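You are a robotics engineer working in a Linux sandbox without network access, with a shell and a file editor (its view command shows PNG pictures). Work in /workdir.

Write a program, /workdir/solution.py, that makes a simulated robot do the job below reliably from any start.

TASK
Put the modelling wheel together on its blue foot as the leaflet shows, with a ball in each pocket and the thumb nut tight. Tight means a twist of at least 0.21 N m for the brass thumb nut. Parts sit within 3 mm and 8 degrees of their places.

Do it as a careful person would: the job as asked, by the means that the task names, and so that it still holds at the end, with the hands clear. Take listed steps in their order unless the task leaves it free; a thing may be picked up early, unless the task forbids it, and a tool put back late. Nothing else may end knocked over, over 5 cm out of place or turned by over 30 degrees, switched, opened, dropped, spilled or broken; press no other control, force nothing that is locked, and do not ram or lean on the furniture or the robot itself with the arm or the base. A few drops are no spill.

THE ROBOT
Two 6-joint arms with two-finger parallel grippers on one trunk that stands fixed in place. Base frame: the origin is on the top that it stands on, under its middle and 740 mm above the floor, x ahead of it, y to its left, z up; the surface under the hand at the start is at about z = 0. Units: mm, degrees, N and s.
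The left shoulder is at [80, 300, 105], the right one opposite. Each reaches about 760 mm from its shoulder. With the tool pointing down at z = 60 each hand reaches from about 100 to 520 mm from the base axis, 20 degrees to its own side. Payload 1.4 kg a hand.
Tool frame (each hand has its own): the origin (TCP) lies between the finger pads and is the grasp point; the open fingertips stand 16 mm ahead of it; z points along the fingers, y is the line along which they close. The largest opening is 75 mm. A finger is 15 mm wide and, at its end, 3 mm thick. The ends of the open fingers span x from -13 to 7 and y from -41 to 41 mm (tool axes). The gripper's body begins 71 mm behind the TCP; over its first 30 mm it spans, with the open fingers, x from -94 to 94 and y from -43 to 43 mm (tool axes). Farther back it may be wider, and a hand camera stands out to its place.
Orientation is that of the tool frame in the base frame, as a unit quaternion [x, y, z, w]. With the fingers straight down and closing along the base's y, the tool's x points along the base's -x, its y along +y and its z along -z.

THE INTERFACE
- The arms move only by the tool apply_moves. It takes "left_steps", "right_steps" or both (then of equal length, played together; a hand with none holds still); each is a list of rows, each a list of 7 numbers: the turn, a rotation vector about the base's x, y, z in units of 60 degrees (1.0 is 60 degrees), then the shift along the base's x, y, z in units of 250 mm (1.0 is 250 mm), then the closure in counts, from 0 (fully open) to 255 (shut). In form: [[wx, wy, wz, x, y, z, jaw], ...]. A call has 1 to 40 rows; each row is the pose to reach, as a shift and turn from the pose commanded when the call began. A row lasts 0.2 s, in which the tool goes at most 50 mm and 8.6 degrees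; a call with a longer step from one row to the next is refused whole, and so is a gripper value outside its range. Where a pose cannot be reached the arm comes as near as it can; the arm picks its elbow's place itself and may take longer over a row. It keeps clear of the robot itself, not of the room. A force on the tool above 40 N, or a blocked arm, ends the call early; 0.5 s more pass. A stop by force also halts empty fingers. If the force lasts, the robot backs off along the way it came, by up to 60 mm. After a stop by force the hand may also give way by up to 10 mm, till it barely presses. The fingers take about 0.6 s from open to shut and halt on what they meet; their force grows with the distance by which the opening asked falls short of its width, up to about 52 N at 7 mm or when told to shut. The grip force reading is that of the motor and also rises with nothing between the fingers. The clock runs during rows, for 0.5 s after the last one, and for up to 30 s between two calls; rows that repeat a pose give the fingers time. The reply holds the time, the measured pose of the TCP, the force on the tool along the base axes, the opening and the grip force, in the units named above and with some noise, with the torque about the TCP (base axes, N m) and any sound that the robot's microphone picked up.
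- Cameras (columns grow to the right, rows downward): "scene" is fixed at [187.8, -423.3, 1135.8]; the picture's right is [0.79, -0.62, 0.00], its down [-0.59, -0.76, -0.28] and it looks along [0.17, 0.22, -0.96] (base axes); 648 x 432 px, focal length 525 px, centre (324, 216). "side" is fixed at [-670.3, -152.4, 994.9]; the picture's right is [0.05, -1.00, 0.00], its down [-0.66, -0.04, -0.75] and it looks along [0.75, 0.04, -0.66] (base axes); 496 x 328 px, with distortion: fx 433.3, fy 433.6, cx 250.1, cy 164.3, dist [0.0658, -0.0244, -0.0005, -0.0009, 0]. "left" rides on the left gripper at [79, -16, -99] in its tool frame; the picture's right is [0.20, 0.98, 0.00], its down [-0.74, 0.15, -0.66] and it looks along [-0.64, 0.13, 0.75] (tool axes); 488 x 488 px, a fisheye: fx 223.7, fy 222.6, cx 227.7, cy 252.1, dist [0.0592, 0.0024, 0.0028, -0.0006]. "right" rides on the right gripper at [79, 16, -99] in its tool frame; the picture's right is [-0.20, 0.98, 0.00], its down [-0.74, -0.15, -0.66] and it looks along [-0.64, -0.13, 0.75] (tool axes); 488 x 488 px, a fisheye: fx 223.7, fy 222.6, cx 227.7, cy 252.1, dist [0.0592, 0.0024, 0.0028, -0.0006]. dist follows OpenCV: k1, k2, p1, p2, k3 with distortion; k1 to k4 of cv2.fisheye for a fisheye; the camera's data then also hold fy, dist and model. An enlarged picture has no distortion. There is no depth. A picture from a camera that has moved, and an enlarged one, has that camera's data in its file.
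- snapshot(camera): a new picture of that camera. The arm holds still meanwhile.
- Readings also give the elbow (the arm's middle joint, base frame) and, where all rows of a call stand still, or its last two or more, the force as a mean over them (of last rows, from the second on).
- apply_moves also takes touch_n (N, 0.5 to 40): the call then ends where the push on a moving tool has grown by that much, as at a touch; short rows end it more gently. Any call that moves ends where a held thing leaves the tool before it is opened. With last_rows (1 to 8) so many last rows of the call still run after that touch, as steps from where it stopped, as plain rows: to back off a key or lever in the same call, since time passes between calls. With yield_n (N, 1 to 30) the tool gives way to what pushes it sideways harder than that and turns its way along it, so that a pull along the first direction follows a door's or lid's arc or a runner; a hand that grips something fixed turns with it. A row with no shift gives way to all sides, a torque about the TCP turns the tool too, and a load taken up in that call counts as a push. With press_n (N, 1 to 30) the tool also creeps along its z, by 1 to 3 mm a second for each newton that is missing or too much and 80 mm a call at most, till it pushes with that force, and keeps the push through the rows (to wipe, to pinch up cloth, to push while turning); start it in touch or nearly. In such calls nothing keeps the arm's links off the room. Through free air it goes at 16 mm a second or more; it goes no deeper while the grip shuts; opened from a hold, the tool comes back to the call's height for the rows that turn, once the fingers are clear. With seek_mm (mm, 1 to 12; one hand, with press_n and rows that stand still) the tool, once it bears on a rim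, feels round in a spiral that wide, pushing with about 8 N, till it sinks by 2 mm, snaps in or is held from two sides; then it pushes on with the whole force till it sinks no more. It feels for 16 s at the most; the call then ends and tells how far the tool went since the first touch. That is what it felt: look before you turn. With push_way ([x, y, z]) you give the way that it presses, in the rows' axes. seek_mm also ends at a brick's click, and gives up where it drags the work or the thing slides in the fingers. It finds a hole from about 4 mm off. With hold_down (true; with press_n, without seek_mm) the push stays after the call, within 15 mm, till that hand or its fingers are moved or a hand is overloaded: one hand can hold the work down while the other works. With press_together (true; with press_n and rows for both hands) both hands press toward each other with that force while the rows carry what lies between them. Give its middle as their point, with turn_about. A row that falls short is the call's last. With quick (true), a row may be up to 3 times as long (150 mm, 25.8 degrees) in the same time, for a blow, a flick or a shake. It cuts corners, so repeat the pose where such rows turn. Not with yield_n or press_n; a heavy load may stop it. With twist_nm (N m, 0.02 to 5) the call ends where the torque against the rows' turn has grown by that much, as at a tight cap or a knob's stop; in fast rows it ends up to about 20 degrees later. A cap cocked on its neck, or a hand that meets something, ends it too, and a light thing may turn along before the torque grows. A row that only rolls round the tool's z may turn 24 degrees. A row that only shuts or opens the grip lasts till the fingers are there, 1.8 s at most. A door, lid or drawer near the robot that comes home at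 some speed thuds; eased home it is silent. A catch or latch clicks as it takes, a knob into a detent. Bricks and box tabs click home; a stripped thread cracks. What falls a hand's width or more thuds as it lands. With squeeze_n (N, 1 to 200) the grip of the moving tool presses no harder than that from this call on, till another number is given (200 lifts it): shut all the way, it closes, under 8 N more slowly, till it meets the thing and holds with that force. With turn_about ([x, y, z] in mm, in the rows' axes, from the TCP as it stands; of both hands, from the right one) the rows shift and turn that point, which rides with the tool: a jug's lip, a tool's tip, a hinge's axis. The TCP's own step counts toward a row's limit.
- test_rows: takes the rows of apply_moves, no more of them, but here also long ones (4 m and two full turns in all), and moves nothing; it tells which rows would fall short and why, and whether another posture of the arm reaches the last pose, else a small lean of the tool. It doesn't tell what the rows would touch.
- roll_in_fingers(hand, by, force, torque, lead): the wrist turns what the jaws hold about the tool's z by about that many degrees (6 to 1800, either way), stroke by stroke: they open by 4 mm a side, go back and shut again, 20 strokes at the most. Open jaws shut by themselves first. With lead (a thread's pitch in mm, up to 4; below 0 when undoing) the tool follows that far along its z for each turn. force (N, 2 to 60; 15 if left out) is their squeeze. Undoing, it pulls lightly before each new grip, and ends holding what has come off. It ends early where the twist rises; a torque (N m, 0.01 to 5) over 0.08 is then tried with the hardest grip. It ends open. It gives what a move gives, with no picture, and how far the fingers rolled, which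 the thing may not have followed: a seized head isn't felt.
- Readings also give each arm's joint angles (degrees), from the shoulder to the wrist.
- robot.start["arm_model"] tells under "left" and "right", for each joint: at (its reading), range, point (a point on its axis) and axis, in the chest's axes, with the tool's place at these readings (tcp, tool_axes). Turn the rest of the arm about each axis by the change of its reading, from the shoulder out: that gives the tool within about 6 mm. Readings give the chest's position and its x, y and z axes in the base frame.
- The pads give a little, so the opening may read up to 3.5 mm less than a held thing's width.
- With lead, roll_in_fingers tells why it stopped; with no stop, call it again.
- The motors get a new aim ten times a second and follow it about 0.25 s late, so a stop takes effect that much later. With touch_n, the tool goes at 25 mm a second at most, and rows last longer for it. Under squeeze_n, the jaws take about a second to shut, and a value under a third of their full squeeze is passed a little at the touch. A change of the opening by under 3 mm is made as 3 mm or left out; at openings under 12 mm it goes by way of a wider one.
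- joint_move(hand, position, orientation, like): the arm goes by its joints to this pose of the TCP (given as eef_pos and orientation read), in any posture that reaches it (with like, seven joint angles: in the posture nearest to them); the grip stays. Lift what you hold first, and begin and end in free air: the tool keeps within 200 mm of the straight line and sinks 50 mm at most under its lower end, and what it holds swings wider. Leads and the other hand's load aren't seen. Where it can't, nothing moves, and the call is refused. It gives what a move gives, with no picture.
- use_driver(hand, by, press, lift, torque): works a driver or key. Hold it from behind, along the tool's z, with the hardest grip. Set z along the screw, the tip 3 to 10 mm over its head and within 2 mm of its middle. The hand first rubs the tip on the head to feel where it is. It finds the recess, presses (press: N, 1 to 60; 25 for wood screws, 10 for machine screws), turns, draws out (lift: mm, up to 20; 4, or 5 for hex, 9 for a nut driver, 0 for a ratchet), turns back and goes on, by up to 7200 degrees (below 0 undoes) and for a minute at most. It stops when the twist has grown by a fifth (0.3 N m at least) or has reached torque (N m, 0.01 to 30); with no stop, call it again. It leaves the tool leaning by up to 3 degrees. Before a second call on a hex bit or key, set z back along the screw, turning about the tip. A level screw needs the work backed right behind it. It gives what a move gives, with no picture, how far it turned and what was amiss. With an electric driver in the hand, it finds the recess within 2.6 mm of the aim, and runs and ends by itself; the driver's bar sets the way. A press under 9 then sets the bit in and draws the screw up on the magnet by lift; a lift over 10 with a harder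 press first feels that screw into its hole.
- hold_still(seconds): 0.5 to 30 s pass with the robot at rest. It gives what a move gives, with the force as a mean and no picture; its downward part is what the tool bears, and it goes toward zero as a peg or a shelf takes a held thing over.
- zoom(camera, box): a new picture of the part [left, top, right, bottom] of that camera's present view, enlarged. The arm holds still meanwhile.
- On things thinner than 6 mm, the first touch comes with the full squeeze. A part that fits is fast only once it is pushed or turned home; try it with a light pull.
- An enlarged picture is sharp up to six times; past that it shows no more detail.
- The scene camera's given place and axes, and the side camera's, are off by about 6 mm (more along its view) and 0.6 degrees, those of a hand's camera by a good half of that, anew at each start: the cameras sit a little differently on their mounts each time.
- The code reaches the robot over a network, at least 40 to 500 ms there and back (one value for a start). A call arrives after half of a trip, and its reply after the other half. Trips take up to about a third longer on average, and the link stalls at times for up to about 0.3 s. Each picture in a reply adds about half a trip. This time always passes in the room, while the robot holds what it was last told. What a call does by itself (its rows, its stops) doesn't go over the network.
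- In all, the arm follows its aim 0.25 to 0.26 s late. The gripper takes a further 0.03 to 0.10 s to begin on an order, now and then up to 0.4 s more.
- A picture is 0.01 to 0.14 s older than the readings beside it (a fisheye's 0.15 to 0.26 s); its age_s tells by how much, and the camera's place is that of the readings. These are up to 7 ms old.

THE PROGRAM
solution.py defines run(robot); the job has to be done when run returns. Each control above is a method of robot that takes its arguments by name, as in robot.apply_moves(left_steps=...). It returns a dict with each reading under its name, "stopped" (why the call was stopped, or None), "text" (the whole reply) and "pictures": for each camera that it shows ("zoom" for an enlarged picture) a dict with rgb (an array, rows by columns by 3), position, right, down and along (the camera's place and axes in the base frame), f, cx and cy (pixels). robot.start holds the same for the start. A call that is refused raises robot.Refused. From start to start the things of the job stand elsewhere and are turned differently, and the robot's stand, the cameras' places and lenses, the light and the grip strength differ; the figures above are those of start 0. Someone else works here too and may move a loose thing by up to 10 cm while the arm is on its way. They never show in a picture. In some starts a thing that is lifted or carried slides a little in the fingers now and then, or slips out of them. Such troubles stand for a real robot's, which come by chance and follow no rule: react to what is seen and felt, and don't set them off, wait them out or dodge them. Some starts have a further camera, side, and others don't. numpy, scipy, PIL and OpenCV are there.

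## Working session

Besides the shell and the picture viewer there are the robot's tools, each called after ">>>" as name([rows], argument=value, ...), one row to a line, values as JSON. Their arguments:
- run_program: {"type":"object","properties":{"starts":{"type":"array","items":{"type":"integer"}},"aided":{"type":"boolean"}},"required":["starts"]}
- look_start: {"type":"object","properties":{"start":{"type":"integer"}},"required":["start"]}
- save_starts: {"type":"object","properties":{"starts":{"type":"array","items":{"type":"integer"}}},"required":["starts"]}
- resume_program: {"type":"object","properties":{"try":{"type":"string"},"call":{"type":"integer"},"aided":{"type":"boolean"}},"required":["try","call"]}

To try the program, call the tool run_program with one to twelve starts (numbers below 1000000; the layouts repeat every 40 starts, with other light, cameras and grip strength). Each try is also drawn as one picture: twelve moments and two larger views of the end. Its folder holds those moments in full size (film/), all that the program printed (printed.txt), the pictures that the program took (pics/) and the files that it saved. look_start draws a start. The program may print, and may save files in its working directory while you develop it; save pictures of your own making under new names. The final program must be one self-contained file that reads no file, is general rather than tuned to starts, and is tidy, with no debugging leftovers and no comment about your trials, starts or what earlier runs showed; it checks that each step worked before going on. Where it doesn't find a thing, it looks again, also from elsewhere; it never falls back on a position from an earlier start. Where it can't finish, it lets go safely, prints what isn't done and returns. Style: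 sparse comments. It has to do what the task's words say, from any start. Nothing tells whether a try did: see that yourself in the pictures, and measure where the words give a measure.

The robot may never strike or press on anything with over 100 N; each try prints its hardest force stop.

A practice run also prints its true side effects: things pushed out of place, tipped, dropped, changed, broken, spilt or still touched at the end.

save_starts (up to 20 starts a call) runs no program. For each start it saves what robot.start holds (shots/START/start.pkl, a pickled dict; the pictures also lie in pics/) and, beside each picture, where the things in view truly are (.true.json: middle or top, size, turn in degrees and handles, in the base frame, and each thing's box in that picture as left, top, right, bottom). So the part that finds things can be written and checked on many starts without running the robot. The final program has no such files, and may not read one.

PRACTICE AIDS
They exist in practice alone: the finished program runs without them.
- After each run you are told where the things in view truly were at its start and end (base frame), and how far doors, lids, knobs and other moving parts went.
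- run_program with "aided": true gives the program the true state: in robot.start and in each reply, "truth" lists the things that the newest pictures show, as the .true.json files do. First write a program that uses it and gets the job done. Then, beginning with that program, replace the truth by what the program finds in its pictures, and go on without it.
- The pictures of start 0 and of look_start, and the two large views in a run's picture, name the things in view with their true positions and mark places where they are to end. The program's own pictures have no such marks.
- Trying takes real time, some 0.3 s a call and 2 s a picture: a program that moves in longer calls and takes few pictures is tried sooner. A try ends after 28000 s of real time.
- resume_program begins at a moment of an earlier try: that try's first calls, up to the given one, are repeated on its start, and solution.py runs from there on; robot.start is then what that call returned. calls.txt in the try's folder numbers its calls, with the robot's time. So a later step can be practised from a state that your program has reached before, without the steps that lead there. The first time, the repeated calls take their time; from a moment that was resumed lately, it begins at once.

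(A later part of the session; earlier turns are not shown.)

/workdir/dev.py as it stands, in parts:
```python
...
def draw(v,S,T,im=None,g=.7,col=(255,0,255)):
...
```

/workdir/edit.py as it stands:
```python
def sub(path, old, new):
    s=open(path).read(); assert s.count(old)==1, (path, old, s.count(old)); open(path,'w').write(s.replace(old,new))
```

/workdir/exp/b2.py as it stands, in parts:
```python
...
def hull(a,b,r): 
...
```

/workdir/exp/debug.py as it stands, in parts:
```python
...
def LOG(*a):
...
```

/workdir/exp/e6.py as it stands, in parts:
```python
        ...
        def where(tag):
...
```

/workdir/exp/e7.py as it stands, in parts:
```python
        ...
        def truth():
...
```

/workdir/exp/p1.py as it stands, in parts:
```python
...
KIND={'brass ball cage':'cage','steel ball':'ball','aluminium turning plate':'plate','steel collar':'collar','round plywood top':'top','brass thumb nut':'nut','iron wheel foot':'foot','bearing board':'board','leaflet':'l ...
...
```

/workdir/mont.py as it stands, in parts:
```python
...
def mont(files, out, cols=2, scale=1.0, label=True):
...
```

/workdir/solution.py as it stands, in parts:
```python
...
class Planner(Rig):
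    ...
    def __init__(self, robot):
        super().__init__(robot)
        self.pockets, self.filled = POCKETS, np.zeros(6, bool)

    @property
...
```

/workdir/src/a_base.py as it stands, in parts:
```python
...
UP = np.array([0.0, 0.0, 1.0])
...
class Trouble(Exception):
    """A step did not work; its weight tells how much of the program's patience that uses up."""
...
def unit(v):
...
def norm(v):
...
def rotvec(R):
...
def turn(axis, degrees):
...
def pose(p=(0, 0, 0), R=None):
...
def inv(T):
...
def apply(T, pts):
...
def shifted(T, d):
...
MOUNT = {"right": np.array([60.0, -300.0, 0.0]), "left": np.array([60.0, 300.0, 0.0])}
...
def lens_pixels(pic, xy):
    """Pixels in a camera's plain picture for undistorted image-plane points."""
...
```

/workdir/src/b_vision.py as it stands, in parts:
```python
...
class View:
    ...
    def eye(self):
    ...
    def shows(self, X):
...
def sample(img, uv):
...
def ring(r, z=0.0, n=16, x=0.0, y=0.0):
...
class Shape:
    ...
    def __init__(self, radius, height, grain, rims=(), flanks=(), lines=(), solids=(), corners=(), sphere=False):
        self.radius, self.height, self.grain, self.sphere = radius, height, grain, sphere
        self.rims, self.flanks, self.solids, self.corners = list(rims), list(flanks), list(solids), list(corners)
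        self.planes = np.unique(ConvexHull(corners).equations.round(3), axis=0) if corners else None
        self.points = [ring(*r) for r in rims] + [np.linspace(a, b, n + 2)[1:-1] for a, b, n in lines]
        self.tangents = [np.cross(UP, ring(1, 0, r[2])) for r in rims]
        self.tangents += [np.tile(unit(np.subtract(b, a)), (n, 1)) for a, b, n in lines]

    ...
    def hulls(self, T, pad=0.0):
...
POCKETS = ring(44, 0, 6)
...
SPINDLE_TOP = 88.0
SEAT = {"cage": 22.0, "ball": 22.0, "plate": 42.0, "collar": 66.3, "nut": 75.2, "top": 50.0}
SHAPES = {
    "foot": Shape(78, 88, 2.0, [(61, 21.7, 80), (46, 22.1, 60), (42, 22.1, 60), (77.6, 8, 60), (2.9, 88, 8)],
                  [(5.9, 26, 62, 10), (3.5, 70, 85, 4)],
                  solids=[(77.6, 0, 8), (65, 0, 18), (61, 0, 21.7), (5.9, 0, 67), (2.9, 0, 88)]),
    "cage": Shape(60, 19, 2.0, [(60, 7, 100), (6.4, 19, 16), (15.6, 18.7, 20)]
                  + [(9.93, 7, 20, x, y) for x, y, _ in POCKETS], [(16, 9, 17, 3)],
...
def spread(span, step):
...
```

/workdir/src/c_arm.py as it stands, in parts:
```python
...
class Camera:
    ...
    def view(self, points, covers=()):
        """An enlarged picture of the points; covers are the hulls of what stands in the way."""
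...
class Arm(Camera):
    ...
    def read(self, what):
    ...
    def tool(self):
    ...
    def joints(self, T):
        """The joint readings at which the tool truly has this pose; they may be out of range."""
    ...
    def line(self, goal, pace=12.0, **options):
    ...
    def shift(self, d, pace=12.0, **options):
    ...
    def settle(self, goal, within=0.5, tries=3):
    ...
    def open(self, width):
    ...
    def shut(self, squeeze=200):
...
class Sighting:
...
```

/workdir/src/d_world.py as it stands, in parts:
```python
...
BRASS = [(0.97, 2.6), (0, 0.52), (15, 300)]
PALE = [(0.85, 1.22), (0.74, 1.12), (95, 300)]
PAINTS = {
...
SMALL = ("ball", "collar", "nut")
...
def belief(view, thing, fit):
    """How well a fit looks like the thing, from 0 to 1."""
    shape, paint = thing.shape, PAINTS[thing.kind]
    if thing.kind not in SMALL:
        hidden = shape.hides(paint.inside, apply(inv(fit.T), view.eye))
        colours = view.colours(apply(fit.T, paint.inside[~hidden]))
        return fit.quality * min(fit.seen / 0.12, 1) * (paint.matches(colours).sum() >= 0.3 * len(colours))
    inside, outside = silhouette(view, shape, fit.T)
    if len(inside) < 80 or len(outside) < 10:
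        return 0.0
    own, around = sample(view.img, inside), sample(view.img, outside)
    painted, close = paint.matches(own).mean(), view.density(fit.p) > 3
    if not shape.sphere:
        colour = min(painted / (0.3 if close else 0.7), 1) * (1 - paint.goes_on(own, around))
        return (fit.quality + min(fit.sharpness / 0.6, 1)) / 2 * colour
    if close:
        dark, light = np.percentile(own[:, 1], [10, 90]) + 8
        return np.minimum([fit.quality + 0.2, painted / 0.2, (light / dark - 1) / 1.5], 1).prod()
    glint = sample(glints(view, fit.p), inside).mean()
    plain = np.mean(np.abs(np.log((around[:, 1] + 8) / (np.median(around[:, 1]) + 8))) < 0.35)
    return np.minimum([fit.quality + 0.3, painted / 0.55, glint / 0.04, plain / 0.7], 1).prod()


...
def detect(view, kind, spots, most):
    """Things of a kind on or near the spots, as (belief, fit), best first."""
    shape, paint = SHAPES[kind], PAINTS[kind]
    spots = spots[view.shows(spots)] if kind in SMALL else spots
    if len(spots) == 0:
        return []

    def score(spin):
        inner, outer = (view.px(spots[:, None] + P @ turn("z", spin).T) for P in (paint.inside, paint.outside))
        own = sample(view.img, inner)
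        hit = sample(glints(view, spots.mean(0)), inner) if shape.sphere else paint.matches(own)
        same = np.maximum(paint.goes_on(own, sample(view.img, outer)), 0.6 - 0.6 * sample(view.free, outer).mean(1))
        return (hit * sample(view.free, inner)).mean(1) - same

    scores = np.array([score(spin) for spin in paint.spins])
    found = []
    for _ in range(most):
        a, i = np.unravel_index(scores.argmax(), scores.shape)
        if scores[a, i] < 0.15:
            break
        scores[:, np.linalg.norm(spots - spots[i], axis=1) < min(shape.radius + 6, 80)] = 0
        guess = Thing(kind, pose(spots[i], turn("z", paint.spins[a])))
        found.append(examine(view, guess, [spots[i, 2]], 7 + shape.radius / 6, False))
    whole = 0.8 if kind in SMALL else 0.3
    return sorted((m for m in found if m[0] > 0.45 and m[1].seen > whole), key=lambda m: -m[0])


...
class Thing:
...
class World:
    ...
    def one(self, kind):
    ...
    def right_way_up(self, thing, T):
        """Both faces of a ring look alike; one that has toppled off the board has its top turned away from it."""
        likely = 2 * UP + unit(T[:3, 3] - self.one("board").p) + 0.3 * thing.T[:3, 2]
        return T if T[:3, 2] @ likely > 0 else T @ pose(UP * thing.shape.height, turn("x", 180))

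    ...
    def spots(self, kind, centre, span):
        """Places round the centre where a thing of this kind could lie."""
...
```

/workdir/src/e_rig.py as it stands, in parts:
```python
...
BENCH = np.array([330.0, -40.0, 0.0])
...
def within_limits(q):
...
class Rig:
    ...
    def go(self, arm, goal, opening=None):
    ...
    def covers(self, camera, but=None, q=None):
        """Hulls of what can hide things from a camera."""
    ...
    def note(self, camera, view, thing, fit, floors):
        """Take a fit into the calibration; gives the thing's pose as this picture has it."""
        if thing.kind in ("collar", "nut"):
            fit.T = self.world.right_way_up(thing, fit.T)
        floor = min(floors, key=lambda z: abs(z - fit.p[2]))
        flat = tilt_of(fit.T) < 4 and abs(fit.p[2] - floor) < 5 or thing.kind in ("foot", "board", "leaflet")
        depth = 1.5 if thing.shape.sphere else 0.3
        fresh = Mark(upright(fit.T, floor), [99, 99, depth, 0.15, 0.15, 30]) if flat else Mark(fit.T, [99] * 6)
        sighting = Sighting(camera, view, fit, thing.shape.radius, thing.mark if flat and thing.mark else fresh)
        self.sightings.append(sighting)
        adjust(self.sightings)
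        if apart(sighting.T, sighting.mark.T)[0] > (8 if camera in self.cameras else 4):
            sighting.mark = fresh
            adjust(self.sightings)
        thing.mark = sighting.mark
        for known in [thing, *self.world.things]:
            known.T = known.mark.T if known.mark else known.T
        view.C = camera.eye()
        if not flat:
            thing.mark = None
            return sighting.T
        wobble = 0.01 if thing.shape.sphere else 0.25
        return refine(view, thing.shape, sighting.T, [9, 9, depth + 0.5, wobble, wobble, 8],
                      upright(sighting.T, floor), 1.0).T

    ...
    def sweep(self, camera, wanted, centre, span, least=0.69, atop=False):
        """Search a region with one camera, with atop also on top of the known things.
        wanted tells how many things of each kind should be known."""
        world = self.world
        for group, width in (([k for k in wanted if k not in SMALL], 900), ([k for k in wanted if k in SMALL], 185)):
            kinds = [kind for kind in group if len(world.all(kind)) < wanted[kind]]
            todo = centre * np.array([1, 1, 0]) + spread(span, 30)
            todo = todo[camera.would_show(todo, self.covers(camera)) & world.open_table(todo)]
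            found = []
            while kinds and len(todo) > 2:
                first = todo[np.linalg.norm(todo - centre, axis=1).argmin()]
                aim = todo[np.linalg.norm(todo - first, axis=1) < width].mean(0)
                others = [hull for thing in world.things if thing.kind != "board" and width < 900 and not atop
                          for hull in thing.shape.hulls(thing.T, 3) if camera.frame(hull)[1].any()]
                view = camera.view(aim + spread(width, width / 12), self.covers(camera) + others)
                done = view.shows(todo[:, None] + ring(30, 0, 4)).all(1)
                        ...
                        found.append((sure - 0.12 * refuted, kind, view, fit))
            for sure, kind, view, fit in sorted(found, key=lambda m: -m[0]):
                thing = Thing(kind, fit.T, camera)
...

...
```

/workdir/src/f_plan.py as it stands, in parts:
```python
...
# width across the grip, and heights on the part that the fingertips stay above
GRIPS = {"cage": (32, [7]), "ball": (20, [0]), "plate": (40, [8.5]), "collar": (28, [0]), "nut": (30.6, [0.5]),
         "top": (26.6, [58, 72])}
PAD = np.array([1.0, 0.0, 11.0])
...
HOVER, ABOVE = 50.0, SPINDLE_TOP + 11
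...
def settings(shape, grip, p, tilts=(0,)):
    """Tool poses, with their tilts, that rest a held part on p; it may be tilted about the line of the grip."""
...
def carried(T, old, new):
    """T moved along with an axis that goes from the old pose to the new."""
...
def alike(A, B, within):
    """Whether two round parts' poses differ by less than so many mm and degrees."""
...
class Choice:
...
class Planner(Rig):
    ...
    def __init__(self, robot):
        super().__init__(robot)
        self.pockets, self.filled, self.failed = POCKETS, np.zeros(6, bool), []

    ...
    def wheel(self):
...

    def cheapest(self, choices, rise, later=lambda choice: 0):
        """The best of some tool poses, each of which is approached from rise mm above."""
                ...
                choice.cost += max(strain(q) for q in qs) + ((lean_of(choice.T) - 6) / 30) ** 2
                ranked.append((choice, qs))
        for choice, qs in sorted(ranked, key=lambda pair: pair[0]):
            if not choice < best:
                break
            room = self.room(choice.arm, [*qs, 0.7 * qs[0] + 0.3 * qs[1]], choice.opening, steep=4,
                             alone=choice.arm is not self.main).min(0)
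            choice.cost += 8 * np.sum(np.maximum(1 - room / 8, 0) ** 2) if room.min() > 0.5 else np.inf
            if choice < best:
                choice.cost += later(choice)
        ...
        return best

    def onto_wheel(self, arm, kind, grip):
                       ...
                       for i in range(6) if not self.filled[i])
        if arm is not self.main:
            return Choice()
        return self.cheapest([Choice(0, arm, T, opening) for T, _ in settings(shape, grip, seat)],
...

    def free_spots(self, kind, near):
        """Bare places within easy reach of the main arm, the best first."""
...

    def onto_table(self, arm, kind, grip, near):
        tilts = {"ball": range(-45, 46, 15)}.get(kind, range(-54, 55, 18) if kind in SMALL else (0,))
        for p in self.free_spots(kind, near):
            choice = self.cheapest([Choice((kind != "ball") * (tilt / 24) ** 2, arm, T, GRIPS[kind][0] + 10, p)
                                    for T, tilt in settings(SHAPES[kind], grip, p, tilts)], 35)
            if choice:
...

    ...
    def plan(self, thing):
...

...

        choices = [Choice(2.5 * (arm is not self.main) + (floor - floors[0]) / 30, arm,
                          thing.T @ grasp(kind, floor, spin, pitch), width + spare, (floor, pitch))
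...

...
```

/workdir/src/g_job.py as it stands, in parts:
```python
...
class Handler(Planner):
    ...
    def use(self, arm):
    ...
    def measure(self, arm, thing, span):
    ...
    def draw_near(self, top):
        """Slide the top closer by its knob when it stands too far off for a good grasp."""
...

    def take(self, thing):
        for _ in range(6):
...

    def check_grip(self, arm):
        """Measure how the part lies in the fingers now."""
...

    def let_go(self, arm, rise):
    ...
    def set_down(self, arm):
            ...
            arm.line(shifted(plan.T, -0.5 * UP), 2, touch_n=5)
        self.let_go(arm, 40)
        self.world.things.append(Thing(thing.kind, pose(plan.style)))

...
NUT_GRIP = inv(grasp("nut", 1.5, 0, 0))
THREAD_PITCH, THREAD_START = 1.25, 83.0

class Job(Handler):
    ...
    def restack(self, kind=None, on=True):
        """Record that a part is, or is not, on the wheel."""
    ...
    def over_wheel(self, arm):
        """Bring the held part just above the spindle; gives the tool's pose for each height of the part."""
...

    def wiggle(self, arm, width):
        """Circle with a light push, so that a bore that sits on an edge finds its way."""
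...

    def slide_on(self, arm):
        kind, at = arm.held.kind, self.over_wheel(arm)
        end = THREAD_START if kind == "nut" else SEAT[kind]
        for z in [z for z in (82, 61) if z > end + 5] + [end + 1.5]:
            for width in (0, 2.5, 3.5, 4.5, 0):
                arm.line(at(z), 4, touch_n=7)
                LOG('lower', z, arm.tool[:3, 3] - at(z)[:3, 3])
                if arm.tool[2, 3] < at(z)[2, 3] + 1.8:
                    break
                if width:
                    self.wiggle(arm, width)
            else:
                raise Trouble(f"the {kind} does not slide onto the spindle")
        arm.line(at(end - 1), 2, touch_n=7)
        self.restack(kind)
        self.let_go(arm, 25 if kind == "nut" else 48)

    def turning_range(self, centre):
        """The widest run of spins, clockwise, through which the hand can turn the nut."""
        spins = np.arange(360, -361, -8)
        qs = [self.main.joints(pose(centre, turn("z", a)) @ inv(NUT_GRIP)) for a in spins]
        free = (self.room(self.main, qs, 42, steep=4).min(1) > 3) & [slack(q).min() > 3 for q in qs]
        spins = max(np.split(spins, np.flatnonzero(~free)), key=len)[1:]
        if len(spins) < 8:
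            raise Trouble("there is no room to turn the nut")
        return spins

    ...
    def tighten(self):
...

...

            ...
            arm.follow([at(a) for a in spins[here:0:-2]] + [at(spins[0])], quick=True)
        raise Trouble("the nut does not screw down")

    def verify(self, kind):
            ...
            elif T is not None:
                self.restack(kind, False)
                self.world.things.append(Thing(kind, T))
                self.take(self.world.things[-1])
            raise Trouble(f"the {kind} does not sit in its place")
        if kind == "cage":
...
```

View /workdir/tmp/m.png

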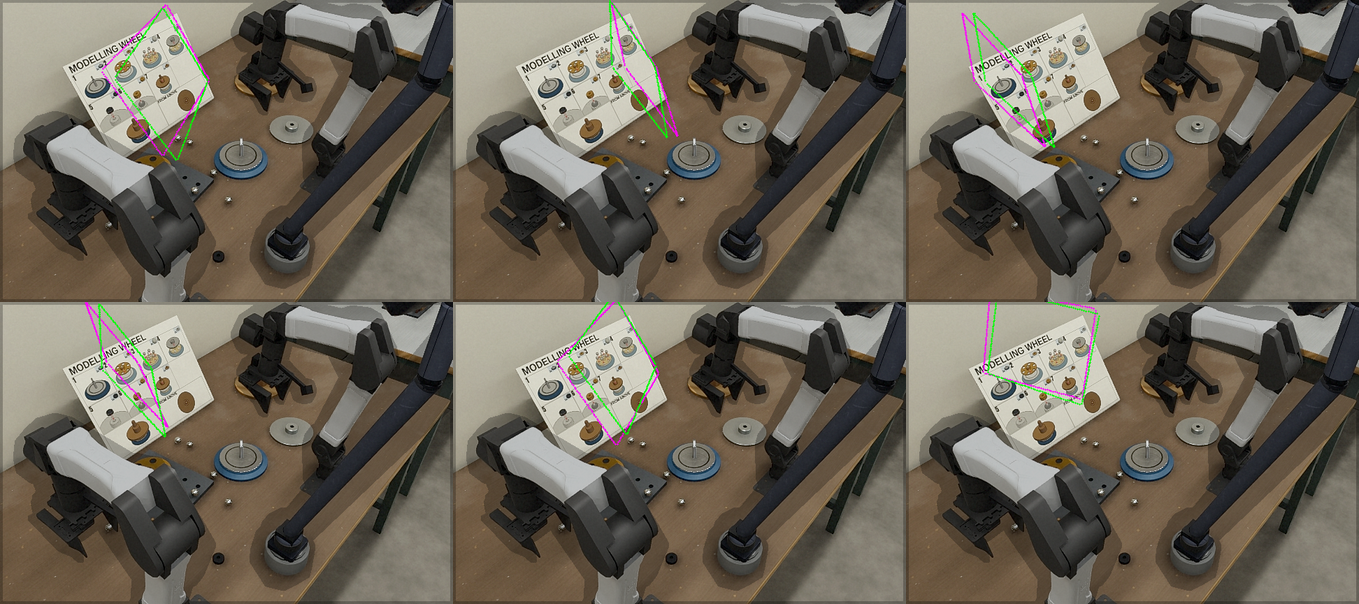

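```bash
cd /workdir && cat > ed1.py <<'EOF'
from edit import sub
# detection
sub('src/d_world.py','''    for _ in range(most):
        a, i =''','''    for _ in range(max(most, len(paint.spins))):
        a, i =''')
sub('src/d_world.py','''scores[:, np.linalg''','''scores[max(a - 1, 0):a + 2, np.linalg''')
sub('src/d_world.py','''np.minimum([fit.quality + 0.2, painted / 0.2, (light / dark - 1) / 1.5], 1).prod()''','''min(fit.quality + 0.2, 1) * min((light / dark - 1) / 1.5, 1)''')
# marks of tilted things follow the calibration too
sub('src/e_rig.py','''        sighting = Sighting(camera, view, fit, thing.shape.radius, thing.mark if flat and thing.mark else fresh)
''','''        same = flat and thing.mark and np.allclose(thing.mark.sigma, fresh.sigma)
        sighting = Sighting(camera, view, fit, thing.shape.radius, thing.mark if same else fresh)
''')
sub('src/e_rig.py','''            thing.mark = None
            return sighting.T''','''            return sighting.T''')
# planner
sub('src/f_plan.py','''"plate": (40, [8.5]), "collar": (28, [0]), "nut": (30.6, [0.5]),
         "top"''','''"plate": (40, [8.5]), "collar": (28, [0, 3.5]),
         "nut": (30.6, [0.5, 5]), "top"''')
sub('src/f_plan.py','''(floor - floors[0]) / 30, arm,''','''0.6 * (floor > floors[0]), arm,''')
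sub('src/f_plan.py','''    def cheapest(self''','''    def crowding(self, choice, rise):
        """The cost of the obstacles near a tool pose and the way down to it."""
        qs = [choice.arm.joints(shifted(choice.T, h * UP)) for h in (0, 0.3 * rise, rise)]
        room = self.room(choice.arm, qs, choice.opening, steep=4, alone=choice.arm is not self.main).min(0)
        return 8 * np.sum(np.maximum(1 - room / 8, 0) ** 2) if room.min() > 0.5 else np.inf

    def cheapest(self''')
sub('src/f_plan.py','''                ranked.append((choice, qs))
        for choice, qs in sorted(ranked, key=lambda pair: pair[0]):
            if not choice < best:
                break
            room = self.room(choice.arm, [*qs, 0.7 * qs[0] + 0.3 * qs[1]], choice.opening, steep=4,
                             alone=choice.arm is not self.main).min(0)
            choice.cost += 8 * np.sum(np.maximum(1 - room / 8, 0) ** 2) if room.min() > 0.5 else np.inf
''','''                ranked.append(choice)
        for choice in sorted(ranked):
            if not choice < best:
                break
            choice.cost += self.crowding(choice, rise)
''')
sub('src/f_plan.py','''self.pockets, self.filled, self.failed = POCKETS, np.zeros(6, bool), []''','''self.pockets, self.filled = POCKETS, np.zeros(6, bool)
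        self.failed, self.upside_down = [], False''')
sub('src/f_plan.py','''        for p in self.free_spots(kind, near):
            choice = self.cheapest([Choice((kind != "ball") * (tilt / 24) ** 2, arm, T, GRIPS[kind][0] + 10, p)
                                    for T, tilt in settings(SHAPES[kind], grip, p, tilts)], 35)''','''        costs = {tilt: (kind != "ball") * (tilt / 24) ** 2 for tilt in tilts}
        if self.upside_down:
            costs = {-90: 0, -82: 2, 82: 2, 90: 0}
        for p in self.free_spots(kind, near):
            choice = self.cheapest([Choice(costs[tilt], arm, T, GRIPS[kind][0] + 10, p)
                                    for T, tilt in settings(SHAPES[kind], grip, p, costs)], 35)''')
sub('src/f_plan.py','''    def onto_table(self, arm, kind, grip, near):
''','''    def onto_table(self, arm, kind, grip, near):
        """How to put a part down; a nut that is upside down is stood on its edge, halfway to the right way up."""
''')
sub('src/f_plan.py','''        if arm is not self.main:
            return Choice()''','''        if arm is not self.main or self.upside_down:
            return Choice()''')
sub('src/d_world.py','''likely = 2 * UP + unit(T[:3, 3] - self.one("board").p) + 0.3 * thing.T[:3, 2]''','''likely = 2 * UP + 0.3 * thing.T[:3, 2] + (unit(T[:3, 3] - self.one("board").p) if thing.finder else thing.T[:3, 2])''')
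# taking
s=open('src/g_job.py').read()
a=s.index('    def take(self'); b=s.index('    def check_grip')
s=s[:a]+'''    def approach(self, thing):
        """Hover over a thing until a close look bears the planned grasp out; gives it with the thing's pose."""
        for _ in range(6):
            if thing.kind == "top" and min(norm(mount - thing.p) for mount in MOUNT.values()) > 670:
                self.draw_near(thing)
                continue
            plan, planned = self.plan(thing), thing.T
            if not plan:
                raise Trouble(f"there is no way to take the {thing.kind}", 2)
            arm, crowding = plan.arm, self.crowding(plan, HOVER)
            self.failed.append(plan)
            self.use(arm)
            hover = shifted(carried(plan.T, planned, thing.T), HOVER * UP)
            self.go(arm, within_limits(arm.joints(hover)), plan.opening)
            seen = self.measure(arm, thing, 16)
            plan.T = carried(plan.T, planned, seen)
            if alike(seen, planned, 8) and self.crowding(plan, HOVER) < crowding + 1.5:
                return plan, seen
            self.failed.pop()
        raise Trouble(f"the {thing.kind} does not stay in its place")

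    def take(self, thing):
        plan, first = self.approach(thing)
        arm = plan.arm
        rise = UP * (9 + max(hull[:, 2].max() for hull in thing.shape.hulls(first)) - apply(plan.T, PAD)[2])
        arm.line(shifted(plan.T, rise))
        seen = first if thing.shape.sphere else self.measure(arm, thing, 6)
        if not alike(seen, first, 10):
            raise Trouble(f"the {thing.kind} lies otherwise than it seemed")
        T = carried(plan.T, first, seen)
        arm.settle(shifted(T, rise), 1.5, 2)
        arm.line(T, 5, touch_n=10)
        if arm.tool[2, 3] > T[2, 3] + 4:
            raise Trouble(f"the fingers did not get down to the {thing.kind}")
        arm.settle(T, 1.0)
        arm.shut()
        if abs(arm.opening + 1 - GRIPS[thing.kind][0]) > 4:
            arm.open(max(plan.opening, arm.opening + 8))
            raise Trouble(f"the {thing.kind} was missed")
        self.world.things.remove(thing)
        arm.held, arm.grip, self.failed = thing, inv(T) @ seen, []
        on_spindle = norm((thing.p - self.wheel.p)[:2]) < 12
        arm.shift(UP * (ABOVE - thing.p[2] if on_spindle else 30), 8)
        return arm

'''+s[b:]
a=s.index('    def wiggle(self'); b=s.index('    def turning_range')
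s=s[:a]+'''    def slide_on(self, arm):
        """Lower the part past the spindle's tip and its shoulder; where it catches, lift it and aim a little aside."""
        kind, at = arm.held.kind, self.over_wheel(arm)
        stages = [(ledge - 7, ledge - 3.7) for ledge in (SPINDLE_TOP, SHOULDER) if ledge > SEAT[kind] + 10]
        stages.append((SEAT[kind] - 0.5, SEAT[kind] + 3.5))
        for goal, passed in [(THREAD_START - 2, THREAD_START + 2.2)] if kind == "nut" else stages:
            for tries, offset in enumerate(np.vstack([np.zeros((3, 3)), ring(1.2, 0, 4), ring(2.2, 0, 7)])):
                if tries:
                    height = goal + arm.tool[2, 3] - at(goal)[2, 3]
                    arm.shift(6 * UP)
                    arm.settle(shifted(at(height + 4.5), offset))
                arm.line(shifted(at(goal), offset), 4, touch_n=7)
                LOG('lower', goal, arm.tool[:3, 3] - at(goal)[:3, 3])
                if arm.tool[2, 3] < at(passed)[2, 3]:
                    break
            else:
                raise Trouble(f"the {kind} does not slide onto the spindle")
        self.restack(kind)
        self.let_go(arm, 25 if kind == "nut" else 48)

    def take_off(self, kind, T):
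        self.restack(kind, False)
        self.world.things.append(Thing(kind, T))
        self.take(self.world.things[-1])

'''+s[b:]
open('src/g_job.py','w').write(s)
sub('src/g_job.py','''THREAD_PITCH, THREAD_START = 1.25, 83.0''','''SHOULDER, THREAD_START, THREAD_PITCH = 67.0, 83.0, 1.25''')
sub('src/g_job.py','''                self.restack(kind, False)
                self.world.things.append(Thing(kind, T))
                self.take(self.world.things[-1])
''','''                self.take_off(kind, T)
''')
sub('src/g_job.py','''        raise Trouble("the nut does not screw down")''','''        # a nut that is upside down drops over the thread and spins freely
        arm.shift(30 * UP)
        self.upside_down = heights[-1] < SEAT["nut"] + 2
        self.take_off("nut", nut)
        raise Trouble("the nut does not screw down", 2)''')
sub('src/g_job.py','''        self.let_go(arm, 40)
        self.world.things.append(Thing(thing.kind, pose(plan.style)))''','''        T = plan.T @ arm.grip @ thing.shape.flip if self.upside_down else pose(plan.style)
        self.upside_down = False
        self.let_go(arm, 40)
        self.world.things.append(Thing(thing.kind, T))''')
sub('src/d_world.py','''T @ pose(UP * thing.shape.height, turn("x", 180))''','''T @ thing.shape.flip''')
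sub('src/b_vision.py','''        self.planes = np''','''        self.flip = pose(UP * height, turn("x", 180))
        self.planes = np''')
sub('src/d_world.py','''        likely = 2 * UP + 0.3 * thing.T[:3, 2] + (unit(T[:3, 3] - self.one("board").p) if thing.finder else thing.T[:3, 2])
''','''        hint = unit(T[:3, 3] - self.one("board").p) if thing.finder else thing.T[:3, 2]
        likely = 2 * UP + hint + 0.3 * thing.T[:3, 2]
''')
EOF
python3 ed1.py
cat > exp/p8.py <<'EOF'
args=__import__('sys').argv[1:]; __name__='x'
exec(open('/workdir/exp/p1.py').read())
class Z(Stub):
    def zoom(s,camera,box):
        p=s.start['pictures'][camera]; h,w=p['rgb'].shape[:2]
        u,v=np.meshgrid(np.arange(w)+.5,np.arange(h)+.5)
        uv=lens_pixels(p,np.column_stack([(u.ravel()-w/2)/p['f'],(v.ravel()-h/2)/p['f']]))-.5
        return {'pictures':{'zoom':dict(rgb=sample(p['rgb'],uv).reshape(h,w,3),f=p['f'],cx=w/2,cy=h/2)}}
_d=detect
for n in map(int,args):
    tr={KIND.get(t['name']):np.array(t['centre']) for t in truth(n)}; line=f'{n}:'; t0=time.time()
    for ci in range(2):
        job=Job(Z(n))
        if ci>=len(job.cameras): continue
        cam=job.cameras[ci]; v=cam.view(BENCH+spread(900,70),job.covers(cam)); line+=f' |{cam.name[:2]}'
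        for k in ('leaflet','board'):
            f=detect(v,k,job.world.spots(k,BENCH,620),6)
            good=[s for s,fit in f if k in tr and norm((fit.p-tr[k])[:2])<60]; bad=[s for s,fit in f if not(k in tr and norm((fit.p-tr[k])[:2])<60)]
            line+=f' {k[0]} {max(good,default=0):.2f}/{max(bad,default=0):.2f}'+(f' e{norm((f[0][1].p-tr[k])[:2]):.0f}' if f and k in tr else '')
    print(line,np.round(job.cameras[0].eye()[:3,3]),f'{time.time()-t0:.0f}s',flush=True)
EOF
(python3 exp/p8.py $(seq 0 19) > tmp/a.txt 2>&1 & python3 exp/p8.py $(seq 40 59) > tmp/b.txt 2>&1; wait; cat tmp/a.txt tmp/b.txt)
```

```text
0: |sc l 0.93/0.69 e11 b 1.00/0.00 e12 |si l 0.83/0.66 e2 b 0.00/0.00 [ 188. -423. 1136.] 6s
1: |sc l 0.94/0.64 e30 b 0.88/0.00 e15 |si l 0.76/0.57 e7 b 0.83/0.00 e9 [  -7. -320. 1194.] 6s
2: |sc l 1.00/0.72 e13 b 0.95/0.00 e11 |si l 0.84/0.47 e5 b 0.94/0.00 e3 [ 137. -415. 1132.] 6s
3: |sc l 1.00/0.61 e9 b 1.00/0.00 e8 |si l 1.00/0.52 e5 b 1.00/0.00 e4 [ 451.  -84. 1167.] 6s
4: |sc l 0.89/0.62 e11 b 0.96/0.00 e9 |si l 0.92/0.62 e10 b 0.93/0.52 e7 [-151. -330. 1236.] 5s
5: |sc l 0.99/0.85 e10 b 0.85/0.00 e12 |si l 0.64/0.48 e14 b 0.84/0.00 e11 [ 580. -180. 1170.] 6s
6: |sc l 0.85/0.59 e21 b 0.97/0.46 e17 |si l 0.85/0.48 e33 b 0.00/0.00 [  -8.   45. 1138.] 6s
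7: |sc l 0.80/0.70 e9 b 0.97/0.00 e8 |si l 0.00/0.51 e398 b 0.00/0.47 e563 [  62. -163. 1169.] 5s
8: |sc l 0.69/0.70 e97 b 0.95/0.00 e17 |si l 0.94/0.56 e9 b 0.93/0.00 e9 [  53. -134. 1248.] 6s
9: |sc l 0.83/0.57 e13 b 0.97/0.00 e15 |si l 0.00/0.47 e237 b 0.00/0.00 [ 601.   33. 1170.] 6s
10: |sc l 0.96/0.64 e1 b 0.89/0.00 e3 |si l 0.99/0.65 e6 b 0.97/0.00 e3 [ 172. -444. 1157.] 6s
11: |sc l 1.00/0.67 e19 b 0.97/0.00 e18 |si l 0.87/0.71 e9 b 0.51/0.00 e6 [  94. -395. 1070.] 6s
12: |sc l 0.96/0.98 e88 b 1.00/0.00 e6 |si l 0.83/0.56 e4 b 0.95/0.00 e5 [ 164. -370. 1184.] 6s
13: |sc l 0.90/0.64 e2 b 0.97/0.00 e3 |si l 0.92/0.87 e8 b 0.00/0.00 [ -43. -266. 1182.] 5s
14: |sc l 0.00/0.59 e450 b 1.00/0.00 e10 |si l 0.72/0.60 e12 b 0.00/0.00 [-133. -352. 1115.] 6s
15: |sc l 0.85/0.60 e8 b 0.89/0.00 e5 |si l 0.85/0.55 e22 b 0.91/0.00 e4 [ 199. -401. 1230.] 6s
16: |sc l 0.98/0.87 e8 b 0.86/0.00 e7 |si l 0.00/0.52 e159 b 0.00/0.46 e102 [ -17. -210. 1178.] 6s
17: |sc l 0.99/0.59 e14 b 0.92/0.00 e9 |si l 0.94/0.47 e4 b 0.92/0.00 e3 [ 182. -244. 1150.] 6s
18: |sc l 1.00/0.49 e6 b 0.55/0.00 e52 |si l 0.00/0.00 b 0.00/0.00 [-252.  498.  841.] 6s
19: |sc l 1.00/0.73 e9 b 0.97/0.45 e8 |si l 0.83/0.56 e23 b 0.95/0.00 e5 [ 166. -401. 1114.] 6s
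40: |sc l 0.98/0.75 e13 b 1.00/0.00 e15 |si l 0.00/0.60 e175 b 0.00/0.00 [ 215. -312. 1158.] 6s
41: |sc l 0.94/0.81 e9 b 0.88/0.49 e9 |si l 0.99/0.57 e10 b 0.87/0.00 e7 [ -48.  -99. 1176.] 6s
42: |sc l 0.96/0.76 e15 b 0.94/0.00 e15 |si l 0.81/0.67 e3 b 0.91/0.00 e1 [ 187. -390. 1151.] 6s
43: |sc l 0.95/0.53 e27 b 0.98/0.00 e11 |si l 0.00/0.49 e208 b 0.00/0.00 [-130.  190.  883.] 6s
44: |sc l 0.46/0.59 e99 b 0.94/0.00 e12 |si l 0.00/0.00 b 0.00/0.00 [ -89.   66. 1221.] 5s
45: |sc l 0.82/0.58 e20 b 0.86/0.00 e18 |si l 0.89/0.70 e6 b 0.87/0.00 e7 [ 501.   37. 1128.] 6s
46: |sc l 0.89/0.00 e19 b 0.75/0.00 e9 |si l 0.73/0.46 e13 b 0.53/0.00 e37 [ 255. -350. 1196.] 6s
47: |sc l 0.88/0.61 e9 b 0.99/0.00 e13 |si l 0.80/0.55 e33 b 0.00/0.00 [ 216. -116. 1199.] 6s
48: |sc l 0.48/0.54 e130 b 0.93/0.00 e25 |si l 0.97/0.00 e6 b 0.94/0.00 e4 [ -70.  -40. 1201.] 6s
49: |sc l 0.73/0.69 e17 b 0.97/0.00 e9 |si l 0.84/0.52 e8 b 0.98/0.00 e6 [ 660. -159. 1176.] 6s
50: |sc l 1.00/0.56 e7 b 0.90/0.00 e7 |si l 0.93/0.50 e16 b 0.90/0.00 e5 [ 253. -216. 1196.] 6s
51: |sc l 1.00/0.90 e6 b 0.97/0.00 e6 |si l 0.85/0.67 e6 b 0.95/0.51 e5 [ 125. -368. 1085.] 6s
52: |sc l 0.96/0.85 e7 b 1.00/0.00 e6 |si l 0.81/0.65 e12 b 0.96/0.00 e9 [ 240. -341. 1203.] 6s
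53: |sc l 0.88/0.67 e5 b 0.95/0.00 e9 |si l 0.79/0.00 e5 b 0.93/0.00 e2 [ -33. -246. 1185.] 6s
54: |sc l 1.00/0.74 e13 b 1.00/0.54 e9 |si l 1.00/0.60 e4 b 0.00/0.00 [ 369.  -75. 1185.] 6s
55: |sc l 0.99/0.77 e13 b 0.87/0.63 e14 |si l 0.90/0.00 e9 b 0.96/0.00 e9 [   2. -262. 1213.] 6s
56: |sc l 0.96/0.84 e16 b 0.86/0.00 e16 |si l 0.90/0.00 e16 b 0.00/0.00 [   9. -208. 1184.] 6s
57: |sc l 0.94/0.71 e24 b 0.92/0.00 e8 |si l 0.87/0.52 e2 b 0.92/0.00 e3 [ 168. -302. 1142.] 6s
58: |sc l 0.90/0.64 e17 b 0.97/0.00 e9 |si l 0.96/0.59 e8 b 0.95/0.00 e7 [  85. -269. 1234.] 6s
59: |sc l 1.00/0.77 e14 b 0.97/0.59 e14 |si l 0.84/0.68 e27 b 0.55/0.00 e9 [ 180. -388. 1120.] 6s
```

```bash
cd /workdir && python3 mont.py tmp/m.png 3 0.75 $(for n in 8 12 14 44 48 49 43 5 51; do echo shots/$n/pics/000_scene.png; done); python3 - <<'EOF'
from truth import truth
import numpy as np
for n in list(range(20))+[40,43,44,48,58]:
    T={t['name']:t for t in truth(n)}; l=T.get('leaflet'); b=T['bearing board']; f=T['iron wheel foot']
    if not l: continue
    a=np.radians(b['yaw']); R=np.array([[np.cos(a),-np.sin(a)],[np.sin(a),np.cos(a)]])
    print(n,b['yaw'],l['yaw'],f['centre'][:2],((np.array(l['centre'])-f['centre'])[:2]@R).round(),((np.array(b['centre'])-f['centre'])[:2]@R).round(),l['size'])
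EOF
```

```text
0 -45.0 -43.0 [361.0, -177.0] [-49. 331.] [-253.   88.] [420.0, 193.0, 265.0]
1 -92.0 -88.0 [280.0, -280.0] [ 58. 337.] [-254.   83.] [420.0, 193.0, 265.0]
2 -45.0 -45.0 [361.0, -177.0] [-94. 353.] [-253.   88.] [420.0, 193.0, 265.0]
3 -45.0 -40.0 [396.0, -212.0] [-42. 368.] [-252.   87.] [420.0, 193.0, 265.0]
4 -90.0 -96.0 [280.0, -180.0] [  0. 361.] [-252.   88.] [420.0, 193.0, 265.0]
5 -45.0 -47.0 [361.0, -318.0] [ 88. 354.] [-252.   87.] [420.0, 193.0, 265.0]
6 -90.0 -90.0 [280.0, -180.0] [-89. 371.] [-252.   88.] [420.0, 193.0, 265.0]
7 -90.0 -84.0 [280.0, -80.0] [-45. 364.] [-252.   88.] [420.0, 193.0, 265.0]
8 -86.0 -94.0 [230.0, -230.0] [-55. 371.] [-262.  105.] [420.0, 193.0, 265.0]
9 -90.0 -93.0 [280.0, -180.0] [ -1. 377.] [-252.   88.] [420.0, 193.0, 265.0]
10 -44.0 -45.0 [361.0, -177.0] [ -2. 359.] [-294.  118.] [420.0, 193.0, 265.0]
11 -44.0 -49.0 [396.0, -212.0] [-54. 351.] [-266.   91.] [420.0, 193.0, 265.0]
12 -45.0 -43.0 [325.0, -141.0] [-75. 372.] [-252.   88.] [420.0, 193.0, 265.0]
13 -97.0 -89.0 [280.0, -180.0] [ 15. 351.] [-282.   57.] [420.0, 193.0, 265.0]
14 -93.0 -88.0 [280.0, -180.0] [  5. 342.] [-274.   79.] [420.0, 193.0, 265.0]
15 -90.0 -88.0 [280.0, -180.0] [-13. 358.] [-252.   88.] [420.0, 193.0, 265.0]
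16 -88.0 -89.0 [280.0, -180.0] [-82. 345.] [-233.  104.] [420.0, 193.0, 265.0]
17 -46.0 -44.0 [396.0, -212.0] [ 60. 386.] [-261.   98.] [420.0, 193.0, 265.0]
18 -84.0 -90.0 [280.0, -180.0] [  7. 360.] [-228.  130.] [420.0, 193.0, 265.0]
19 -45.0 -44.0 [361.0, -177.0] [-42. 377.] [-253.   88.] [420.0, 193.0, 265.0]
40 -45.0 -43.0 [361.0, -177.0] [-49. 331.] [-253.   88.] [420.0, 193.0, 265.0]
43 -45.0 -40.0 [396.0, -212.0] [-42. 368.] [-252.   87.] [420.0, 193.0, 265.0]
44 -90.0 -96.0 [280.0, -180.0] [  0. 361.] [-252.   88.] [420.0, 193.0, 265.0]
48 -86.0 -94.0 [230.0, -230.0] [-55. 371.] [-262.  105.] [420.0, 193.0, 265.0]
58 -84.0 -90.0 [280.0, -180.0] [  7. 360.] [-228.  130.] [420.0, 193.0, 265.0]
```

View /workdir/tmp/m.png

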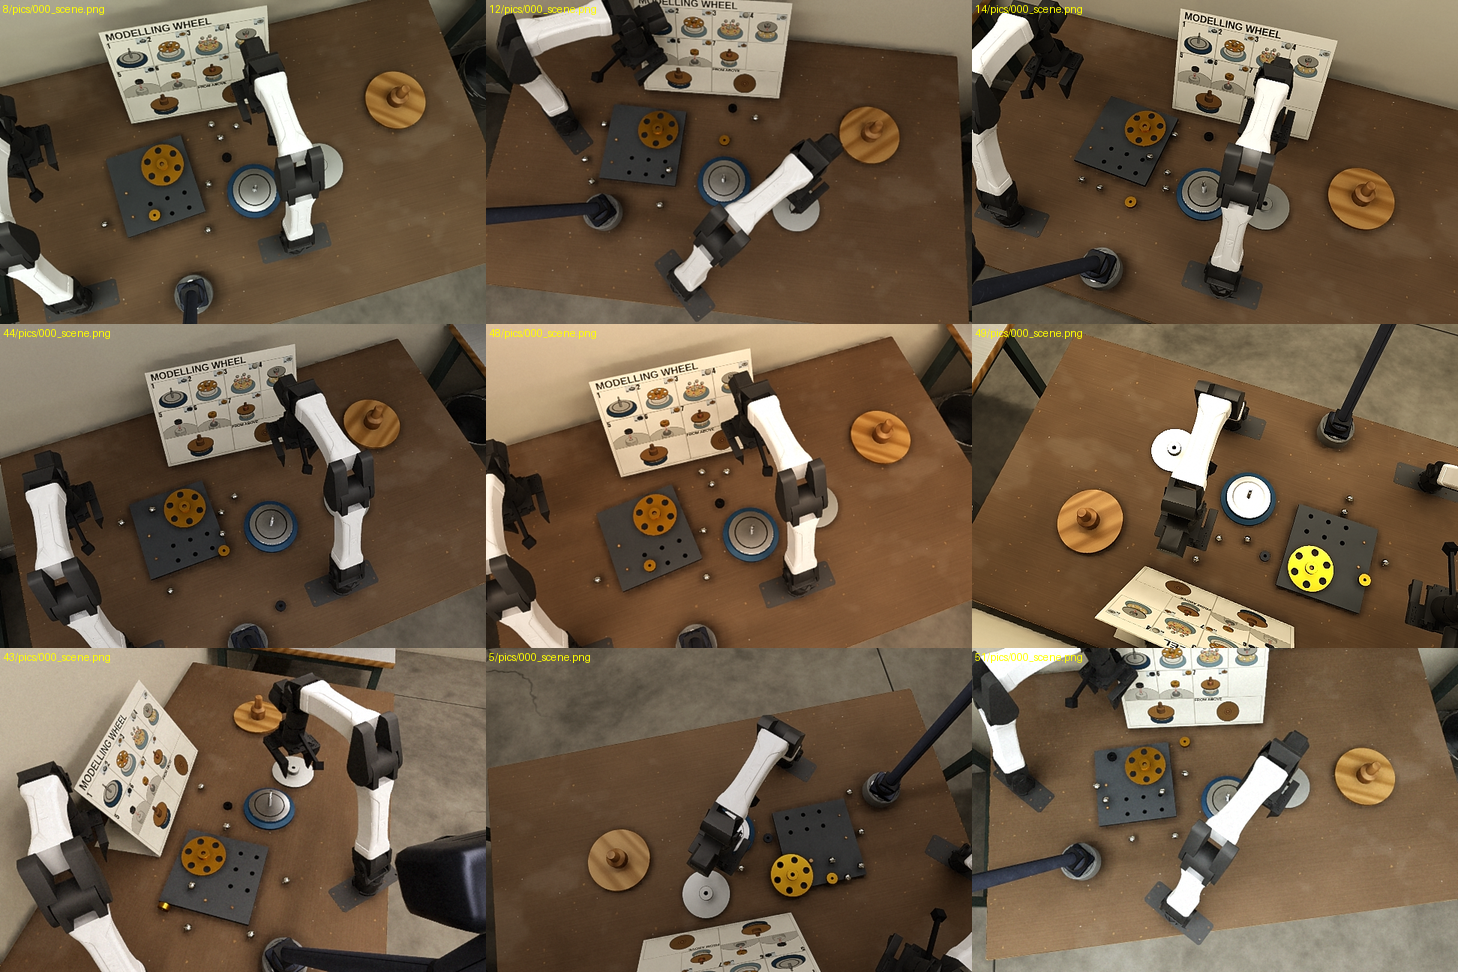

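```bash
cd /workdir && cat > ed1.py <<'EOF'
from edit import sub
sub('src/d_world.py','''7 + shape.radius / 6, False))''','''max(7 + shape.radius / 6, shape.radius - 120), False))''')
sub('src/d_world.py','''    return sorted((m for m in found if m[0] > 0.45 and m[1].seen > whole), key=lambda m: -m[0])''','''    return [(sure, fit) for sure, fit in found if sure > 0.45 and fit.seen > whole]''')
sub('src/d_world.py','''as (belief, fit), best first."""''','''as (belief, fit)."""''')
sub('src/d_world.py','''        return (hit * sample(view.free, inner)).mean(1) - same''','''        return np.where(sample(view.free, inner) > 0.5, hit, 0.4 * (kind not in SMALL)).mean(1) - same''')
sub('src/d_world.py','''PALE = [(0.85, 1.22), (0.74, 1.12), (95, 300)]''','''PALE = [(0.85, 1.24), (0.71, 1.12), (90, 300)]''')
sub('src/e_rig.py','''sorted(found, key=lambda m: -m[0]):''','''sorted(found, key=lambda m: -m[0] * m[3].seen ** 0.4):''')
EOF
python3 ed1.py; cat > exp/p8.py <<'EOF'
args=__import__('sys').argv[1:]; __name__='x'
exec(open('/workdir/exp/p1.py').read())
class Z(Stub):
    def zoom(s,camera,box):
        p=s.start['pictures'][camera]; h,w=p['rgb'].shape[:2]
        u,v=np.meshgrid(np.arange(w)+.5,np.arange(h)+.5)
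        uv=lens_pixels(p,np.column_stack([(u.ravel()-w/2)/p['f'],(v.ravel()-h/2)/p['f']]))-.5
        return {'pictures':{'zoom':dict(rgb=sample(p['rgb'],uv).reshape(h,w,3),f=p['f'],cx=w/2,cy=h/2)}}
for n in map(int,args):
    tr={KIND.get(t['name']):np.array(t['centre']) for t in truth(n)}; line=f'{n}:'; t0=time.time()
    for ci in range(1):
        job=Job(Z(n))
        if ci>=len(job.cameras): continue
        cam=job.cameras[ci]; v=cam.view(BENCH+spread(900,70),job.covers(cam))
        for k in ('leaflet','board','foot','cage','plate','top'):
            f=sorted(detect(v,k,job.world.spots(k,BENCH,620 if k!='top' else 750)+UP*14*(k=='cage'),6),key=lambda m:-m[0]*m[1].seen**.4)
            ok=lambda fit:k in tr and norm((fit.p-tr[k])[:2])<45
            good=[s for s,fit in f if ok(fit)]; bad=[s for s,fit in f if not ok(fit) and (k not in tr or norm((fit.p-tr[k])[:2])>150)]
            vis=v.shows(tr[k]+ring(SHAPES[k].radius*.8)).mean() if k in tr else 0
            line+=f' {k[0]} {100*max(good,default=0):.0f}/{100*max(bad,default=0):.0f}'+('!' if f and not ok(f[0][1]) else '')+(f'(v{vis:.1f})' if max(good,default=0)<.7 else '')
    print(line,f'{time.time()-t0:.0f}s',flush=True)
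EOF
(python3 exp/p8.py $(seq 0 19) > tmp/a.txt 2>&1 & python3 exp/p8.py $(seq 40 59) > tmp/b.txt 2>&1; wait; cat tmp/a.txt tmp/b.txt)
```

```text
0: l 93/62 b 100/0 f 0/0(v0.4) c 96/0 p 0/0(v0.0) t 93/0 7s
1: l 94/78 b 88/0 f 0/0(v0.0) c 96/0 p 95/0 t 88/0 7s
2: l 100/75 b 95/0 f 97/0 c 97/0 p 0/0(v0.2) t 90/0 8s
3: l 100/55 b 100/0 f 93/0 c 98/0 p 0/63!(v0.0) t 93/0 7s
4: l 90/72 b 96/0 f 95/0 c 98/0 p 92/78 t 88/0 7s
5: l 99/100! b 85/0 f 0/0(v0.1) c 98/0 p 98/0 t 94/0 7s
6: l 85/59 b 97/0 f 92/0 c 98/47 p 0/70!(v0.2) t 89/0 8s
7: l 95/88 b 97/0 f 93/0 c 96/0 p 0/66!(v0.4) t 0/0(v0.4) 6s
8: l 92/80 b 95/0 f 93/0 c 99/0 p 0/62!(v0.4) t 86/0 7s
9: l 84/0 b 97/0 f 98/0 c 95/0 p 0/65!(v0.0) t 95/0 7s
10: l 96/58 b 89/0 f 0/0(v0.3) c 98/0 p 0/0(v0.0) t 98/0 7s
11: l 100/0 b 97/0 f 0/0(v0.2) c 96/0 p 0/0(v0.3) t 88/0 7s
12: l 96/82 b 100/0 f 95/0 c 95/0 p 0/57!(v0.3) t 90/0 7s
13: l 90/93 b 97/0 f 92/0 c 98/0 p 0/61!(v0.0) t 91/0 7s
14: l 95/97 b 100/0 f 89/0 c 97/0 p 97/78 t 88/0 7s
15: l 97/61 b 90/0 f 0/0(v0.4) c 90/0 p 97/52 t 94/0 7s
16: l 98/73 b 86/0 f 91/0 c 98/0 p 0/68!(v0.0) t 93/0 6s
17: l 99/56 b 92/0 f 88/0 c 97/0 p 97/57 t 91/0 6s
18: l 100/0 b 0/0!(v0.6) f 92/0 c 99/51 p 95/0 t 99/0 6s
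19: l 100/75 b 97/0 f 98/0 c 96/0 p 98/0 t 88/0 6s
40: l 98/65 b 100/0 f 87/0 c 98/0 p 0/54!(v0.4) t 94/0 8s
41: l 96/81 b 88/0 f 100/0 c 97/0 p 98/0 t 92/0 7s
42: l 96/48 b 93/0 f 100/0 c 94/0 p 0/0(v0.1) t 91/0 7s
43: l 95/0 b 98/0 f 92/0 c 98/0 p 95/58 t 93/0 7s
44: l 97/62 b 94/0 f 93/0 c 99/0 p 0/70!(v0.0) t 92/0 7s
45: l 82/57 b 86/0 f 94/0 c 94/0 p 99/0 t 96/0 7s
46: l 89/51 b 75/0 f 90/0 c 99/0 p 97/59 t 90/0 8s
47: l 88/57 b 99/0 f 98/0 c 100/0 p 0/59!(v0.0) t 0/0(v0.4) 7s
48: l 94/62 b 93/0 f 91/0 c 99/0 p 0/65!(v0.3) t 87/0 7s
49: l 73/75! b 97/0 f 88/0 c 98/0 p 0/58!(v0.4) t 98/0 7s
50: l 100/57 b 90/0 f 95/0 c 97/0 p 0/48!(v0.1) t 94/0 7s
51: l 100/67 b 97/0 f 0/0(v0.3) c 96/0 p 0/0(v0.2) t 88/0 7s
52: l 96/57 b 100/0 f 93/0 c 96/0 p 0/62!(v0.2) t 95/0 7s
53: l 88/92 b 95/0 f 91/0 c 98/0 p 0/70!(v0.0) t 92/0 7s
54: l 100/78 b 100/53 f 96/0 c 100/0 p 0/58!(v0.1) t 96/0 7s
55: l 100/69 b 86/0 f 93/0 c 96/0 p 99/64 t 88/0 6s
56: l 97/52 b 86/0 f 92/0 c 98/0 p 0/66!(v0.0) t 92/0 6s
57: l 94/64 b 92/0 f 86/0 c 96/0 p 98/45 t 92/0 6s
58: l 98/63 b 97/0 f 92/0 c 98/0 p 0/48!(v0.4) t 91/0 6s
59: l 100/79 b 97/0 f 91/0 c 95/0 p 96/0 t 86/0 6s
```

```bash
cd /workdir && cat > exp/p9.py <<'EOF'
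import sys; A=sys.argv[1:]; sys.argv=sys.argv[:1]
exec(open('/workdir/exp/p8.py').read())
ims=[]
for n in map(int,A[1:]):
    k=A[0]; job=Job(Z(n)); cam=job.cameras[0]; v=cam.view(BENCH+spread(900,70),job.covers(cam))
    f=sorted(detect(v,k,job.world.spots(k,BENCH,620),6),key=lambda m:-m[0]*m[1].seen**.4); im=None; done=[]
    for s,fit in f:
        if any(norm(fit.p-p)<20 for p in done) or len(done)>3: continue
        im=draw(v,SHAPES[k],fit.T,im,col=[(255,0,255),(0,255,0),(0,0,255),(255,0,0)][len(done)]); done.append(fit.p); print(n,round(s,2),round(fit.seen,2),fit.p.round(),np.degrees(rotvec(fit.T)[2]).round())
    ims.append(im)
mont(ims,'tmp/m.png',3,.7)
EOF
python3 exp/p9.py leaflet 5 13 14 49 53 7
```

```text
5 1.0 1.0 [ 274. -625.    0.] -45.0
5 0.99 0.6 [ 667. -138.    0.] -47.0
5 0.56 1.0 [  31. -463.   -0.] -60.0
5 0.56 1.0 [ 154. -603.   -0.] -65.0
13 0.9 0.82 [ 627. -236.    0.] -89.0
13 0.93 0.34 [870. 233.  -0.] -90.0
13 0.67 0.55 [ 721. -249.    0.] -89.0
13 0.65 0.54 [ 719. -217.    0.] -90.0
14 0.95 0.88 [ 638. -203.    2.] -86.0
14 0.97 0.36 [887. 292.  -0.] -90.0
14 0.54 0.88 [ 607. -205.   -0.] -99.0
14 0.55 0.7 [ 739. -207.   -0.] -88.0
49 0.82 0.56 [ 709. -207.   -0.] -93.0
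49 0.7 0.79 [ 645. -181.   -0.] -88.0
49 0.73 0.68 [ 664. -185.   -0.] -93.0
49 0.75 0.42 [676.  23.  -0.] -93.0
53 0.88 0.77 [ 625. -234.    1.] -90.0
53 0.92 0.33 [876. 231.  -0.] -91.0
53 0.74 0.53 [ 718. -249.    0.] -90.0
53 0.68 0.41 [ 820. -266.   -0.] -91.0
7 0.95 0.76 [644. -34.  -0.] -85.0
7 0.75 0.61 [721. -36.  -0.] -85.0
7 0.88 0.38 [ 858. -466.    0.] -90.0
7 0.55 0.77 [620. -37.   0.] -92.0
```

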